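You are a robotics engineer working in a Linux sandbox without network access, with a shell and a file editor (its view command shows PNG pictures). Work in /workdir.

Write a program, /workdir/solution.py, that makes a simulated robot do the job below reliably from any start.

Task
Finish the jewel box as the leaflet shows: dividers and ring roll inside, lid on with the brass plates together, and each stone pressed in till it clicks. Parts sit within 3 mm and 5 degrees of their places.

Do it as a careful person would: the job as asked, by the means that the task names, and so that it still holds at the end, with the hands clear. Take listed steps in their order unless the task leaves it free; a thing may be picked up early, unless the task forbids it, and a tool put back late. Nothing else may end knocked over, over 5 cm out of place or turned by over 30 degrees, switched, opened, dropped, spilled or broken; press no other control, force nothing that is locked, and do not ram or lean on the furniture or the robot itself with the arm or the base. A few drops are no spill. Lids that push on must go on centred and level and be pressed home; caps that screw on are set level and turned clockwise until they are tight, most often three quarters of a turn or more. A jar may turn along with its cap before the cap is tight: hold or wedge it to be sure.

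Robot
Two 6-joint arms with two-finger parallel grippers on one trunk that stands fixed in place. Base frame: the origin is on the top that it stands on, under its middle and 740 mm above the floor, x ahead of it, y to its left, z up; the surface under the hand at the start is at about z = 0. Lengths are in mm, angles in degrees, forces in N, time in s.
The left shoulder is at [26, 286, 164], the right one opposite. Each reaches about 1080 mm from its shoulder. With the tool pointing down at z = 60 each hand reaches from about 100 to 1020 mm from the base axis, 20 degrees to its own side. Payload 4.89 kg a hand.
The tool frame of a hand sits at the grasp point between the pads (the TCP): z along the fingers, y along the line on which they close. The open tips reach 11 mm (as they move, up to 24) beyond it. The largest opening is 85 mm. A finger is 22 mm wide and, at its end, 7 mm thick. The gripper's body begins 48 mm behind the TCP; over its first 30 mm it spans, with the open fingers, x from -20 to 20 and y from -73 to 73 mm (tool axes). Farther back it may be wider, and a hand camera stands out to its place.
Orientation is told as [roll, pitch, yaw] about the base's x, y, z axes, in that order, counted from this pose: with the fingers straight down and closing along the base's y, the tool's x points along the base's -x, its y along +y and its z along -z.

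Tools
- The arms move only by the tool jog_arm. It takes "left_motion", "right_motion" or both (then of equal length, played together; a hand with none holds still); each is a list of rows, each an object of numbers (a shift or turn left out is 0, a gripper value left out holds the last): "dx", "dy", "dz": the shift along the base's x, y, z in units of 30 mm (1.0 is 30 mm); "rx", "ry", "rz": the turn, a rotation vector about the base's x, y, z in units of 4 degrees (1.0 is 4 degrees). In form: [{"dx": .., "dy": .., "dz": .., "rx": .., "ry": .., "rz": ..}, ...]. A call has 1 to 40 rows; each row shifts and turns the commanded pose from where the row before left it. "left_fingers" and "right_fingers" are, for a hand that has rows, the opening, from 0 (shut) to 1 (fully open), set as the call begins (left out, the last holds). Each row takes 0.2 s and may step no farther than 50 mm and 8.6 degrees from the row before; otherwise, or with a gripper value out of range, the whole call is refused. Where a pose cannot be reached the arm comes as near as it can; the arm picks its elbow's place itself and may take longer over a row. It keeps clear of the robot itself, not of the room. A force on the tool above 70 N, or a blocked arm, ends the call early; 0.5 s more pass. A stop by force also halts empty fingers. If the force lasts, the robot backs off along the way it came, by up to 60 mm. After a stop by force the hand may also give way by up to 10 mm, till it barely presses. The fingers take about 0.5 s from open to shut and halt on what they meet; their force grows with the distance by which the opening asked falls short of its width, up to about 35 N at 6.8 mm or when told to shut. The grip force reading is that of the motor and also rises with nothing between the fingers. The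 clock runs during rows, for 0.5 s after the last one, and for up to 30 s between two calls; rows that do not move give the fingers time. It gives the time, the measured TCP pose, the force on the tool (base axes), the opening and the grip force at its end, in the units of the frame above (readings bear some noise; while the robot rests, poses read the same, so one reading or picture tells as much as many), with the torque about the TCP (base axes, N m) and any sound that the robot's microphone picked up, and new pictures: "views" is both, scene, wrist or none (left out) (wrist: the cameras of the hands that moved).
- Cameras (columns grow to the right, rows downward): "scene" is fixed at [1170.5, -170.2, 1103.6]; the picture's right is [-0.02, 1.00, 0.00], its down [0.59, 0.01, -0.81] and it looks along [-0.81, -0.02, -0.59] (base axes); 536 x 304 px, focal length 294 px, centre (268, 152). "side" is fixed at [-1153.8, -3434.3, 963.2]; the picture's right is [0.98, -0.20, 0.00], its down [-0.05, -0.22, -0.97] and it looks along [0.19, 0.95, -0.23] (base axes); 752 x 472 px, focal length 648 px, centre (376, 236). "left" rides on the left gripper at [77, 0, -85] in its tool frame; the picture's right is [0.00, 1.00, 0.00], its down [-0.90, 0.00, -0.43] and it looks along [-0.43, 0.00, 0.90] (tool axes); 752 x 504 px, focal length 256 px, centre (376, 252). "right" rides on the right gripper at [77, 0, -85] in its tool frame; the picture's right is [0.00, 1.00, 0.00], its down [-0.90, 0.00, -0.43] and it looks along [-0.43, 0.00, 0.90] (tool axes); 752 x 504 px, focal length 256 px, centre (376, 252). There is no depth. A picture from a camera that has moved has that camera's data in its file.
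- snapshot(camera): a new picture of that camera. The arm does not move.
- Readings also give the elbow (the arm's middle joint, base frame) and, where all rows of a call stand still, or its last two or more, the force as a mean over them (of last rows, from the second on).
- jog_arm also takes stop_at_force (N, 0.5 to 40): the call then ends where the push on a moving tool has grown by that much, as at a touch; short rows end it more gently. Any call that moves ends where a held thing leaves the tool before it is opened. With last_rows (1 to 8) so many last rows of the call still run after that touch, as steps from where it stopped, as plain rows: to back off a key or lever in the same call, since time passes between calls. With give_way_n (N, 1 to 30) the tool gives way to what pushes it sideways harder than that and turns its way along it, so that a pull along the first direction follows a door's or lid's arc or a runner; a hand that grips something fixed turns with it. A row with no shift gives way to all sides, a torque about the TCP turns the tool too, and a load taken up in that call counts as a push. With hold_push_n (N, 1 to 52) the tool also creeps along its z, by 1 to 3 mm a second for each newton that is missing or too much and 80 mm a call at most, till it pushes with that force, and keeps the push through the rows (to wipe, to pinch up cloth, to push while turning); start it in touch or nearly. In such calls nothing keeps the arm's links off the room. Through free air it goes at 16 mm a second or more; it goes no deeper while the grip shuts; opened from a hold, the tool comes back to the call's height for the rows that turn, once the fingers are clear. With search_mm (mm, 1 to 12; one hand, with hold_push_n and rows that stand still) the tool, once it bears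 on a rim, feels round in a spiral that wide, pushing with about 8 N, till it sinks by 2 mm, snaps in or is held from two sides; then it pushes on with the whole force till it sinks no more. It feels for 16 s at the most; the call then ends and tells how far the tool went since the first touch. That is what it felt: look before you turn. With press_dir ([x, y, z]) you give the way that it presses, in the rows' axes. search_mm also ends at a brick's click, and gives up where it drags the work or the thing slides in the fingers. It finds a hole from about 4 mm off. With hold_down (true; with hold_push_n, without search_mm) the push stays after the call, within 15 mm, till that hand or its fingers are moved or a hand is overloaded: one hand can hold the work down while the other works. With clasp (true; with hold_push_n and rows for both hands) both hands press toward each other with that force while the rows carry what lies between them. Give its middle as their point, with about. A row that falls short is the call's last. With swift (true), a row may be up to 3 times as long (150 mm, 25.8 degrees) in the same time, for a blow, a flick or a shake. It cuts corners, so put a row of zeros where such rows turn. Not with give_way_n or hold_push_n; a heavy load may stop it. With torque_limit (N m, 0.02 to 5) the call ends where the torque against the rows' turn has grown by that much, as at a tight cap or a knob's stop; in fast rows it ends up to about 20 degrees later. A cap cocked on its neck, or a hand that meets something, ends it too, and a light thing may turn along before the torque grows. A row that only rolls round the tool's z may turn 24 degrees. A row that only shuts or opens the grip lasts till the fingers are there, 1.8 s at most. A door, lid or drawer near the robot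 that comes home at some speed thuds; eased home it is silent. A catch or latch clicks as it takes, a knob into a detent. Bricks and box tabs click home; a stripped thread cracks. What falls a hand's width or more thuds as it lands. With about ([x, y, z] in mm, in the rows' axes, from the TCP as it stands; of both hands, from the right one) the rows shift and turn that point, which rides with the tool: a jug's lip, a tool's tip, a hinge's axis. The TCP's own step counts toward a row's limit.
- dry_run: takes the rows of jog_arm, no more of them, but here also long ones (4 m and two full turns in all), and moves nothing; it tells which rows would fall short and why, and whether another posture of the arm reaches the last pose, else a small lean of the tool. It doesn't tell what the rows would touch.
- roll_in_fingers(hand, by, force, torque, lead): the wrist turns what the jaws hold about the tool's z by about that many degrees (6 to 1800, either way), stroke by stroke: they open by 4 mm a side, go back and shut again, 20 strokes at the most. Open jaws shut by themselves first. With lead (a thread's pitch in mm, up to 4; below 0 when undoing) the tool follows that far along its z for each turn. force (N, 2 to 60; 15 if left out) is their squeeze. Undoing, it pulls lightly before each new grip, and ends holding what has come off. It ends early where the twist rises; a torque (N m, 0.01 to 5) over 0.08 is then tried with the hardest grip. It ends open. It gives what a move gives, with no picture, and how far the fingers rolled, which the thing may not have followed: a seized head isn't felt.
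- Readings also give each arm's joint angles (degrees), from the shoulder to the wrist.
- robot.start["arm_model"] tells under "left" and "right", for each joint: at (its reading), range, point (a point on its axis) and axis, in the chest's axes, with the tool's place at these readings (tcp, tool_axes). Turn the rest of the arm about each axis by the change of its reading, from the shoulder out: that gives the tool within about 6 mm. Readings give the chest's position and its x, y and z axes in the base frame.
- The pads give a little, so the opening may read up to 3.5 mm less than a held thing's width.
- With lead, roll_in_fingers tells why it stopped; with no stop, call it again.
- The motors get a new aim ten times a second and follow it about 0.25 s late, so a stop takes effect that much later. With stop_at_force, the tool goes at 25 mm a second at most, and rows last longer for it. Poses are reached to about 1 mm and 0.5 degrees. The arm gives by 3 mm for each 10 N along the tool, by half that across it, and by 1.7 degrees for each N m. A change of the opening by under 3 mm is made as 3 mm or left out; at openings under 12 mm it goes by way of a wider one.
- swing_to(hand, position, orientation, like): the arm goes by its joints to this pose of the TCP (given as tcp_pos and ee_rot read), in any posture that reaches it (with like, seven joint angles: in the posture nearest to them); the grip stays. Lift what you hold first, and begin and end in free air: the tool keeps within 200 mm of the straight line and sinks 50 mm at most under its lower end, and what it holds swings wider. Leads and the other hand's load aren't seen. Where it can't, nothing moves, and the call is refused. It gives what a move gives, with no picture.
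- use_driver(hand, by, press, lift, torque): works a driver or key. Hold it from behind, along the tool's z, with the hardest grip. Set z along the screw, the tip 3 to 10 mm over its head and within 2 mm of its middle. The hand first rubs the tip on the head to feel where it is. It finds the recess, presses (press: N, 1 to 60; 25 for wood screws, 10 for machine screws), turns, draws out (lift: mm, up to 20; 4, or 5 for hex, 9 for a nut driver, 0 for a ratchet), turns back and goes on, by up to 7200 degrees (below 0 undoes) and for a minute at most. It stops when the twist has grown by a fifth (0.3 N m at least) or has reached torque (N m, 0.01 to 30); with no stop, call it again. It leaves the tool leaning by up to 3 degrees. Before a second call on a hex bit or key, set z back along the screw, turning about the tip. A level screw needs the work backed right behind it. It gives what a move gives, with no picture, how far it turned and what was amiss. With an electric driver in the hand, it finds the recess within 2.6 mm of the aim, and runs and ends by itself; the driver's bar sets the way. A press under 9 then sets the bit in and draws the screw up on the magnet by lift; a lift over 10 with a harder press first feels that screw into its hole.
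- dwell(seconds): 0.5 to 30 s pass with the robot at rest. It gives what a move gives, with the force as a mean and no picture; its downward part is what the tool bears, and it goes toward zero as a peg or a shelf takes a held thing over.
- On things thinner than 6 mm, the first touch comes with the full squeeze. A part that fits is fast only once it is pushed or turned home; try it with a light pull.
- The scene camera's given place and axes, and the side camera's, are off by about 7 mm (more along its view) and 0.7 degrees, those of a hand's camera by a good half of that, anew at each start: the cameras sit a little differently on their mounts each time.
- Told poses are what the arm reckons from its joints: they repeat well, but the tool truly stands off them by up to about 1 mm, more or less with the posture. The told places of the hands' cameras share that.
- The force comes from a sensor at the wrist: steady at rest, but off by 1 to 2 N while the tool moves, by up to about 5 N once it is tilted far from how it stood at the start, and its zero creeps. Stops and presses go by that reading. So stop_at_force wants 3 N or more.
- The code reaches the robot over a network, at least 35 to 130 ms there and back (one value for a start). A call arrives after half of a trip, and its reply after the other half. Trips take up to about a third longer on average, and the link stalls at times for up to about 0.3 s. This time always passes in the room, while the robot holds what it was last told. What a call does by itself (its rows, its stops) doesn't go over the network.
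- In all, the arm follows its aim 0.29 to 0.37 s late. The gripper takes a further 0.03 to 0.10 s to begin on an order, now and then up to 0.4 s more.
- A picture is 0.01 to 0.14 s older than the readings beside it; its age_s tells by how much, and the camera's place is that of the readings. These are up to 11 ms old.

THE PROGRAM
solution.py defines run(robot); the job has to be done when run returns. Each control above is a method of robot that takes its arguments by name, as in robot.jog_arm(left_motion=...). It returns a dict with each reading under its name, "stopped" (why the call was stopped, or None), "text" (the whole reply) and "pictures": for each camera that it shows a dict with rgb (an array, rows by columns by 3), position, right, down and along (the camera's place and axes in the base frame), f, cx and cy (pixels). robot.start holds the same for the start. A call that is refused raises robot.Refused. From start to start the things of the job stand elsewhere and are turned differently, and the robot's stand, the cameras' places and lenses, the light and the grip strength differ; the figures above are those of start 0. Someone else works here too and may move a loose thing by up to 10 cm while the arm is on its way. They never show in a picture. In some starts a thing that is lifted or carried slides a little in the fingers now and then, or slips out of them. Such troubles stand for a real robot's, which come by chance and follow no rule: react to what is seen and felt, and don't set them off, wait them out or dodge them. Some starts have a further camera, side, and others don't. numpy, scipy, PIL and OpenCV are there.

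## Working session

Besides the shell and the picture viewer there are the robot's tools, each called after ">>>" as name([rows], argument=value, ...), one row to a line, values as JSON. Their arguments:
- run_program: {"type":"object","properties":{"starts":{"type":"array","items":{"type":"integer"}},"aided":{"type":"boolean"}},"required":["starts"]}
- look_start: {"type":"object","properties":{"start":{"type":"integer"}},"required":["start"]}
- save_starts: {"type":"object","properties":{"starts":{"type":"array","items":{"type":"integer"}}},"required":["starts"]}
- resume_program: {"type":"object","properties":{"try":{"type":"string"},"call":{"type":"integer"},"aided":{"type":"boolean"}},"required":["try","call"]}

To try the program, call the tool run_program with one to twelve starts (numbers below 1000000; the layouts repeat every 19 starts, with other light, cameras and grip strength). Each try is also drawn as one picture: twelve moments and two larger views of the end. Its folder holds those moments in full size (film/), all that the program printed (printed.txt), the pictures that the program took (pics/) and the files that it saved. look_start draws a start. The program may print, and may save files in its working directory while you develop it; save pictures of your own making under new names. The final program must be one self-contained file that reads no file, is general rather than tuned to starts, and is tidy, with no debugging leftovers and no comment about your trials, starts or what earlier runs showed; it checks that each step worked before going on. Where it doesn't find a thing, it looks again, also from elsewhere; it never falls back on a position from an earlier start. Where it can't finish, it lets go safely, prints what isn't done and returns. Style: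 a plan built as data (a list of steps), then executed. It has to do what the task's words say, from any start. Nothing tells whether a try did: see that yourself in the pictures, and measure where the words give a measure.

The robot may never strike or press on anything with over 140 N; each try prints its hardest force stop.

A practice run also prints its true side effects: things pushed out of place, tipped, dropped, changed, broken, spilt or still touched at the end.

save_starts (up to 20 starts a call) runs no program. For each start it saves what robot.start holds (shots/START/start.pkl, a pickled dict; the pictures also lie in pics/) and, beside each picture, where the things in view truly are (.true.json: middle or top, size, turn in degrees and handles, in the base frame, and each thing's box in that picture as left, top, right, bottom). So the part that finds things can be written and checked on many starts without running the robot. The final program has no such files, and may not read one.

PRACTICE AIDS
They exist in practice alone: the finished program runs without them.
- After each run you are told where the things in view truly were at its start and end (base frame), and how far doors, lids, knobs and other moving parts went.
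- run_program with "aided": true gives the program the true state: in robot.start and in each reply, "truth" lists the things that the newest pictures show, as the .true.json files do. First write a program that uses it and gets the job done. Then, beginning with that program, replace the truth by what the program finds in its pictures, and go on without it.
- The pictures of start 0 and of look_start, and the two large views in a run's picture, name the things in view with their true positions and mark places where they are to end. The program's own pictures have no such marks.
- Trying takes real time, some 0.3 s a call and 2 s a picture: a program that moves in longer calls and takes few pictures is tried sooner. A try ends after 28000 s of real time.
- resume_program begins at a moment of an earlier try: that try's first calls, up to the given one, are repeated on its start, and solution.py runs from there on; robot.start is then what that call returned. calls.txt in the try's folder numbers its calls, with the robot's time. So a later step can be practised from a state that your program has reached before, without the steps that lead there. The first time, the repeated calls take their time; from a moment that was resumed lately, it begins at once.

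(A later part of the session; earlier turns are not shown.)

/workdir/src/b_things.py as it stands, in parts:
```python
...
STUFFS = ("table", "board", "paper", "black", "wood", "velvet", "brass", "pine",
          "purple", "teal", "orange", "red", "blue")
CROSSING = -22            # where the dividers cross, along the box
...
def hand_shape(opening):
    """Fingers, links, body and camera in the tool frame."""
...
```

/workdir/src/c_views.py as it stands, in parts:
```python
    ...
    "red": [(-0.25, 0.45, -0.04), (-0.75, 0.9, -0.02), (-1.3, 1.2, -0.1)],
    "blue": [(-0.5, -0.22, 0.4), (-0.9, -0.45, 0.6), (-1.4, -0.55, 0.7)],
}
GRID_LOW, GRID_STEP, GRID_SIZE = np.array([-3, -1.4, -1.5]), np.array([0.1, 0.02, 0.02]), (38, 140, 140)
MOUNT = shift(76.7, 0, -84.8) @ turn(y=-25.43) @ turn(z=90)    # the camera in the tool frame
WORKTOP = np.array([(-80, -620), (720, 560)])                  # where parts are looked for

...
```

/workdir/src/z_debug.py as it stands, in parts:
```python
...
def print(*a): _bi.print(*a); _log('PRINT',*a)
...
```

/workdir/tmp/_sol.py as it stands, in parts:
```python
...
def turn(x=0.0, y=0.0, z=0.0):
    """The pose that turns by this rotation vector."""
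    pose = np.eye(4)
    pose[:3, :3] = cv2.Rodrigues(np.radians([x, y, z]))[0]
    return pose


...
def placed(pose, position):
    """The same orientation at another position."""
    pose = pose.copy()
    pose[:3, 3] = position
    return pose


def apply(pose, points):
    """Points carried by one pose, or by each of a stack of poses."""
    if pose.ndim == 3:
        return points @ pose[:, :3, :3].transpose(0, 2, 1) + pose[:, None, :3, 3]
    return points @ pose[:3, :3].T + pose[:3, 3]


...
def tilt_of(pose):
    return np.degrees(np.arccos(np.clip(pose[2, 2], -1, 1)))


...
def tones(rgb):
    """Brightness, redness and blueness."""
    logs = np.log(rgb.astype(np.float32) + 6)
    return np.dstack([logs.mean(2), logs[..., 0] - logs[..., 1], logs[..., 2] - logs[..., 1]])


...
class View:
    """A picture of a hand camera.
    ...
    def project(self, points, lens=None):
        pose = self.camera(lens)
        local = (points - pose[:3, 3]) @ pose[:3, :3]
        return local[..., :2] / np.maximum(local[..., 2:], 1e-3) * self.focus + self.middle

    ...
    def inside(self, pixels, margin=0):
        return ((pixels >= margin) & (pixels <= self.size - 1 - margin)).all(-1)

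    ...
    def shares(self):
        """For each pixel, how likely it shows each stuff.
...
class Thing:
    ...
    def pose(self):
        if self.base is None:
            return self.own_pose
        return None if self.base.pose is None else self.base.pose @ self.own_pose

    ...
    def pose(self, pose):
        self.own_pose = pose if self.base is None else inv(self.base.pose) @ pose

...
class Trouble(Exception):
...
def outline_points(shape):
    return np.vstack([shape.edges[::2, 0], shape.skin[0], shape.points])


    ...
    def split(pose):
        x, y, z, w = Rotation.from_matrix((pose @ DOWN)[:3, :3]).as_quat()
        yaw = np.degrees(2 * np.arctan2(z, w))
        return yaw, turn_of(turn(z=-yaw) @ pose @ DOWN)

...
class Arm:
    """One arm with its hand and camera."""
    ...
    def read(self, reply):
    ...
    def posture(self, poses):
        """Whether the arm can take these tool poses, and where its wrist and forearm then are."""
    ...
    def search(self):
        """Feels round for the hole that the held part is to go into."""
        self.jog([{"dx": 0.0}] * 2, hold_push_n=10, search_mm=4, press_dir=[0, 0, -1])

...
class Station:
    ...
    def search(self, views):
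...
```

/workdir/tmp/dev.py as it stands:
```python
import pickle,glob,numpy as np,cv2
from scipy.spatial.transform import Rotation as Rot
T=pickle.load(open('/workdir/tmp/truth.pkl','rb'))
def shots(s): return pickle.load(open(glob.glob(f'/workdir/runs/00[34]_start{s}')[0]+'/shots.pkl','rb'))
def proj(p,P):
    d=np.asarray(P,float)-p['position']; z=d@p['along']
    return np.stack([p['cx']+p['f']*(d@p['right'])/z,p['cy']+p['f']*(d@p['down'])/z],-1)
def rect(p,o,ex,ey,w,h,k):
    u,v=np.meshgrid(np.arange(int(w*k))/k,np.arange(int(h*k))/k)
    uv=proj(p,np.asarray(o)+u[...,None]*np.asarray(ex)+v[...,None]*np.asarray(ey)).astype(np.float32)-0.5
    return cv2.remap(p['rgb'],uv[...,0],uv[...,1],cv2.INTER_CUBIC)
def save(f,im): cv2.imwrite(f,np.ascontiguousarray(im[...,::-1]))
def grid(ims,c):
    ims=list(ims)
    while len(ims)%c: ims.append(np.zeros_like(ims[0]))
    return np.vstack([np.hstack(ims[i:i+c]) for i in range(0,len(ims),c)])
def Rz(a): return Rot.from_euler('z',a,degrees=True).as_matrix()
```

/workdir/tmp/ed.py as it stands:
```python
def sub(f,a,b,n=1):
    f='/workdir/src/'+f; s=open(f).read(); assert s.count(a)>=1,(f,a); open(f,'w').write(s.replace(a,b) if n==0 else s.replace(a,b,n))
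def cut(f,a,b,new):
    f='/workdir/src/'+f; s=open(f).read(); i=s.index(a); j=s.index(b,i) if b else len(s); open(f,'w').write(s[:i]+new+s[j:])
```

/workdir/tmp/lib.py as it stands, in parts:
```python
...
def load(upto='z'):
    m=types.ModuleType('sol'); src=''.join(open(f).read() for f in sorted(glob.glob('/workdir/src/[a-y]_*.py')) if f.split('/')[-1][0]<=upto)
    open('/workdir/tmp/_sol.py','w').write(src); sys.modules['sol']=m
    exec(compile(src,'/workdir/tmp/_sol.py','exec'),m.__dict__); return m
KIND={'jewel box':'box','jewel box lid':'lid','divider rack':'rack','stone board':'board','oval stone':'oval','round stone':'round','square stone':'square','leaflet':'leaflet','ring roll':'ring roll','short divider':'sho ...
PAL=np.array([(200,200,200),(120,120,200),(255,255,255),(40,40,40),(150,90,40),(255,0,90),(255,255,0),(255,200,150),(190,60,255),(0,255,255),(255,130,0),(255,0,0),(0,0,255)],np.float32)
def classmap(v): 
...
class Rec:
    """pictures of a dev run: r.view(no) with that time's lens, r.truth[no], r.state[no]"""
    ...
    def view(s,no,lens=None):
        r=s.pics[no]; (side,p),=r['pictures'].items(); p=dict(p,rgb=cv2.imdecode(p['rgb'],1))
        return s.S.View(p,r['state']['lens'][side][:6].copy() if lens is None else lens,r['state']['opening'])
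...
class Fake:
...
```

View /workdir/tmp/a.png

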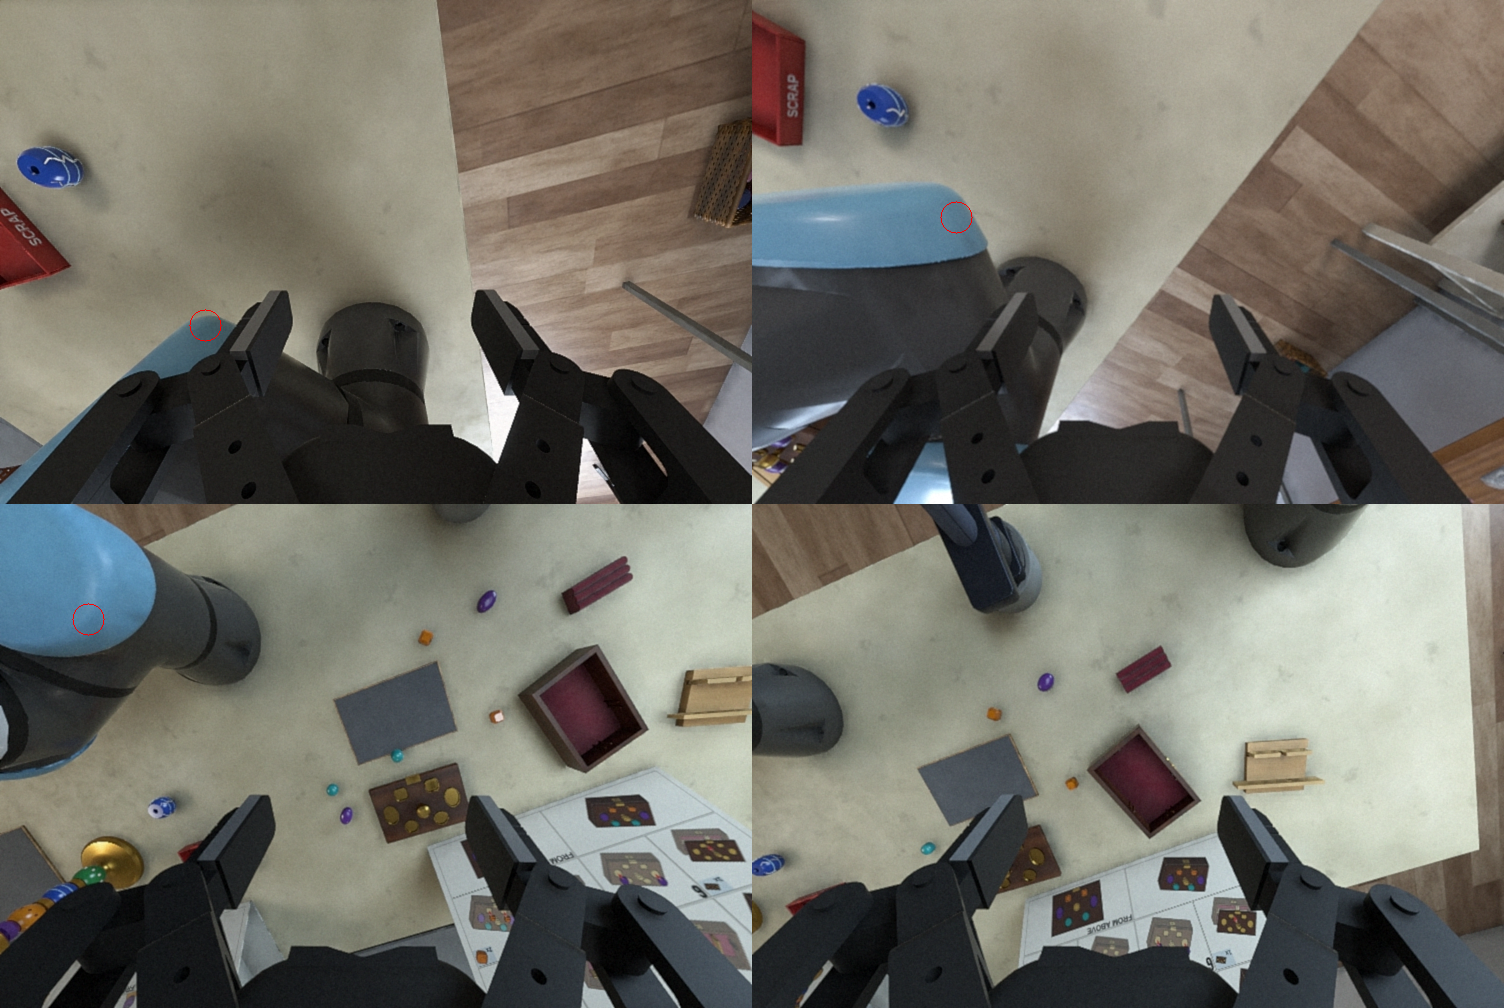

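```bash
cd /workdir/tmp; cat > t_a.py <<'E'
from lib import *
np.set_printoptions(suppress=True,precision=2,linewidth=200)
S=load()
for st in range(0,19,2):
    caps=[];teal=[]
    for sh in shots(st):
        if sh['hand'] not in('left','right'): continue
        v=S.View(sh['pic'],np.zeros(6),85); t=S.tones(v.smooth)-v.white
        m=((t[...,1]<-.15)&(t[...,2]>.12)&(t[...,0]>-1.2)).astype(np.uint8)
        n,l,s,c=cv2.connectedComponentsWithStats(m)
        for k in range(1,n):
            if s[k,4]>2500: caps.append(t[cv2.erode((l==k).astype(np.uint8),np.ones((5,5)))>0])
        for tr in sh['truth']:
            if tr['name']=='round stone':
                u=v.project(np.array(tr['centre'],float))
                if v.inside(u,10) and u[1]<280: a,b=u.astype(int); teal.append(t[b-2:b+3,a-2:a+3].reshape(-1,3))
    f=lambda x:np.percentile(np.vstack(x),[10,50,90],axis=0).T.ravel() if x else None
    print(st,'cap',f(caps),'teal',f(teal))
E
OMP_NUM_THREADS=1 python t_a.py
```

```text
0 cap None teal [-0.55 -0.39 -0.09 -1.12 -0.9  -0.59  0.13  0.17  0.19]
2 cap None teal [-0.53 -0.41 -0.12 -1.06 -0.83 -0.46  0.11  0.13  0.15]
4 cap None teal [-0.74 -0.49 -0.18 -1.03 -0.81 -0.44  0.07  0.12  0.15]
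6 cap None teal [-0.98 -0.31 -0.1  -1.07 -0.6  -0.01 -0.01  0.08  0.16]
8 cap None teal [-0.6  -0.46 -0.1  -1.08 -0.81 -0.47  0.1   0.13  0.15]
10 cap None teal [-0.69 -0.57 -0.38 -1.28 -1.05 -0.72  0.1   0.17  0.19]
12 cap [-1.06 -1.02 -0.98 -0.18 -0.17 -0.16  0.25  0.27  0.28] teal [-0.53 -0.36 -0.22 -1.01 -0.85 -0.69  0.1   0.15  0.21]
14 cap None teal [-0.56 -0.48 -0.19 -1.08 -0.94 -0.63  0.13  0.16  0.19]
16 cap None teal [-0.6  -0.31 -0.17 -0.88 -0.73 -0.62  0.12  0.15  0.18]
18 cap None teal [-0.64 -0.43 -0.17 -1.   -0.81 -0.59  0.07  0.14  0.18]
```

```bash
cd /workdir/tmp; cat > t_a.py <<'E'
from lib import *
np.set_printoptions(suppress=True,precision=2,linewidth=200)
S=load()
for st in (0,1,4,9):
    r=Rec(S,(12,st))
    for no in r.pics:
        v=r.view(no); t=S.tones(v.smooth)-v.white
        m=((t[...,1]<-.15)&(t[...,2]>.12)&(t[...,0]>-1.5)).astype(np.uint8)
        n,l,s,c=cv2.connectedComponentsWithStats(m)
        for k in range(1,n):
            if s[k,4]>2500:
                e=cv2.erode((l==k).astype(np.uint8),np.ones((5,5)))>0
                if e.sum()>500: print(st,no,s[k,4],np.percentile(t[e],[5,50,95],axis=0).T.ravel(),v.shares[e].mean(0)[[1,3,9,12]])
E
OMP_NUM_THREADS=1 python t_a.py | head -24
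```

```text
0 3 20344 [-0.29 -0.06  0.08 -0.45 -0.42 -0.35  0.31  0.33  0.35] [0.   0.   0.91 0.08]
1 3 21232 [-0.13 -0.02  0.14 -0.42 -0.4  -0.34  0.29  0.31  0.33] [0.   0.   0.99 0.01]
1 30 3312 [-0.45 -0.37 -0.25 -0.35 -0.32 -0.28  0.21  0.25  0.27] [0.   0.   0.73 0.25]
1 32 21587 [-0.51 -0.41 -0.22 -0.39 -0.35 -0.26  0.21  0.27  0.32] [0.01 0.   0.38 0.56]
1 40 5388 [-0.84 -0.55 -0.49 -0.35 -0.29 -0.26  0.17  0.2   0.24] [0.03 0.02 0.43 0.43]
1 42 29014 [-0.69 -0.56 -0.37 -0.39 -0.32 -0.25  0.18  0.25  0.3 ] [0.03 0.01 0.25 0.66]
1 60 20900 [-0.13 -0.02  0.11 -0.42 -0.4  -0.34  0.29  0.31  0.32] [0.   0.   0.99 0.01]
4 3 20875 [-0.19 -0.1   0.01 -0.44 -0.42 -0.37  0.3   0.32  0.34] [0.   0.   0.99 0.01]
4 69 16714 [-0.25 -0.18 -0.07 -0.36 -0.33 -0.25  0.21  0.24  0.27] [0.   0.   0.99 0.01]
4 71 21578 [-0.44 -0.26 -0.03 -0.36 -0.32 -0.24  0.19  0.24  0.28] [0.01 0.   0.89 0.08]
9 3 21101 [-0.38 -0.22 -0.13 -0.42 -0.39 -0.34  0.26  0.3   0.33] [0.   0.   0.8  0.18]
```

```bash
cd /workdir/tmp; python - <<'E'
from ed import *
sub('b_things.py','"purple", "teal", "orange", "red", "blue")','"purple", "teal", "orange", "red", "blue", "joint cap")')
sub('c_views.py','''    "blue": [(-0.5, -0.22, 0.4), (-0.9, -0.45, 0.6), (-1.4, -0.55, 0.7)],
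''','''    "blue": [(-0.5, -0.22, 0.4), (-0.9, -0.45, 0.6), (-1.4, -0.55, 0.7)],
    "joint cap": [(0.15, -0.42, 0.33), (-0.3, -0.34, 0.27), (-0.8, -0.28, 0.21)],
''')
sub('c_views.py','WORKTOP = np.array([(-80, -620), (720, 560)]) ','WORKTOP = np.array([(-20, -620), (720, 560)]) ')
s=open('lib.py').read().replace("(255,0,0),(0,0,255)]","(255,0,0),(0,0,255),(120,200,255)]"); open('lib.py','w').write(s)
E
cat > t_a.py <<'E'
from lib import *
import re
np.set_printoptions(suppress=True,precision=0,linewidth=200)
S=load()
for run in sorted(glob.glob('/workdir/runs/01[012]_*')):
    r=Rec(S,run.split('/')[-1]); arms={s:S.Arm(Fake(r.start),s) for s in('left','right')}
    for n,kw,rep in r.rec:
        if not isinstance(rep,dict): continue
        if 'left_tcp_pos' in rep:
            for a in arms.values(): a.read(rep)
        if n=='dry_run' and "robot's body" in rep['text']:
            (k,rows),=kw.items(); a=arms[k.split('_')[0]]; p=a.pose.copy(); m=re.search(r'\(row (\d+).*short by ([\d.]+)',rep['text'])
            for row in rows[:int(m[1])]:
                p=S.placed(S.turn(*[4*row[q] for q in('rx','ry','rz')])@p,p[:3,3]+[30*row[q] for q in('dx','dy','dz')])
            pts=S.apply(p,S.outline_points(S.hand_shape(round(a.opening)))); J=a.posture(p[None]).joints[0]
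            d=lambda P,c:np.linalg.norm(P[:,:2]-c,axis=1)
            print(run[-10:],a.side,m[2],p[:3,3],'tilt',round(180-S.tilt_of(p)),'hand-mast',d(pts,[0,0]).min().round(),'links',d(J,[0,0])[[0,1,3,4,5,7]],'hand-base',d(pts,a.base[:2]).min().round(),d(J,a.base[:2])[[0,1,3]])
E
OMP_NUM_THREADS=1 python t_a.py | head -30
```

```text
012_start4 right 21.0 [304. 270.  24.] tilt 45 hand-mast 341.0 links [454. 472. 389. 404. 429. 303.] hand-base 684.0 [826. 853. 770.]
012_start4 right 19.0 [ 131. -622.  103.] tilt 0 hand-mast 553.0 links [636. 636. 553. 518. 488. 355.] hand-base 150.0 [214. 214. 150.]
```

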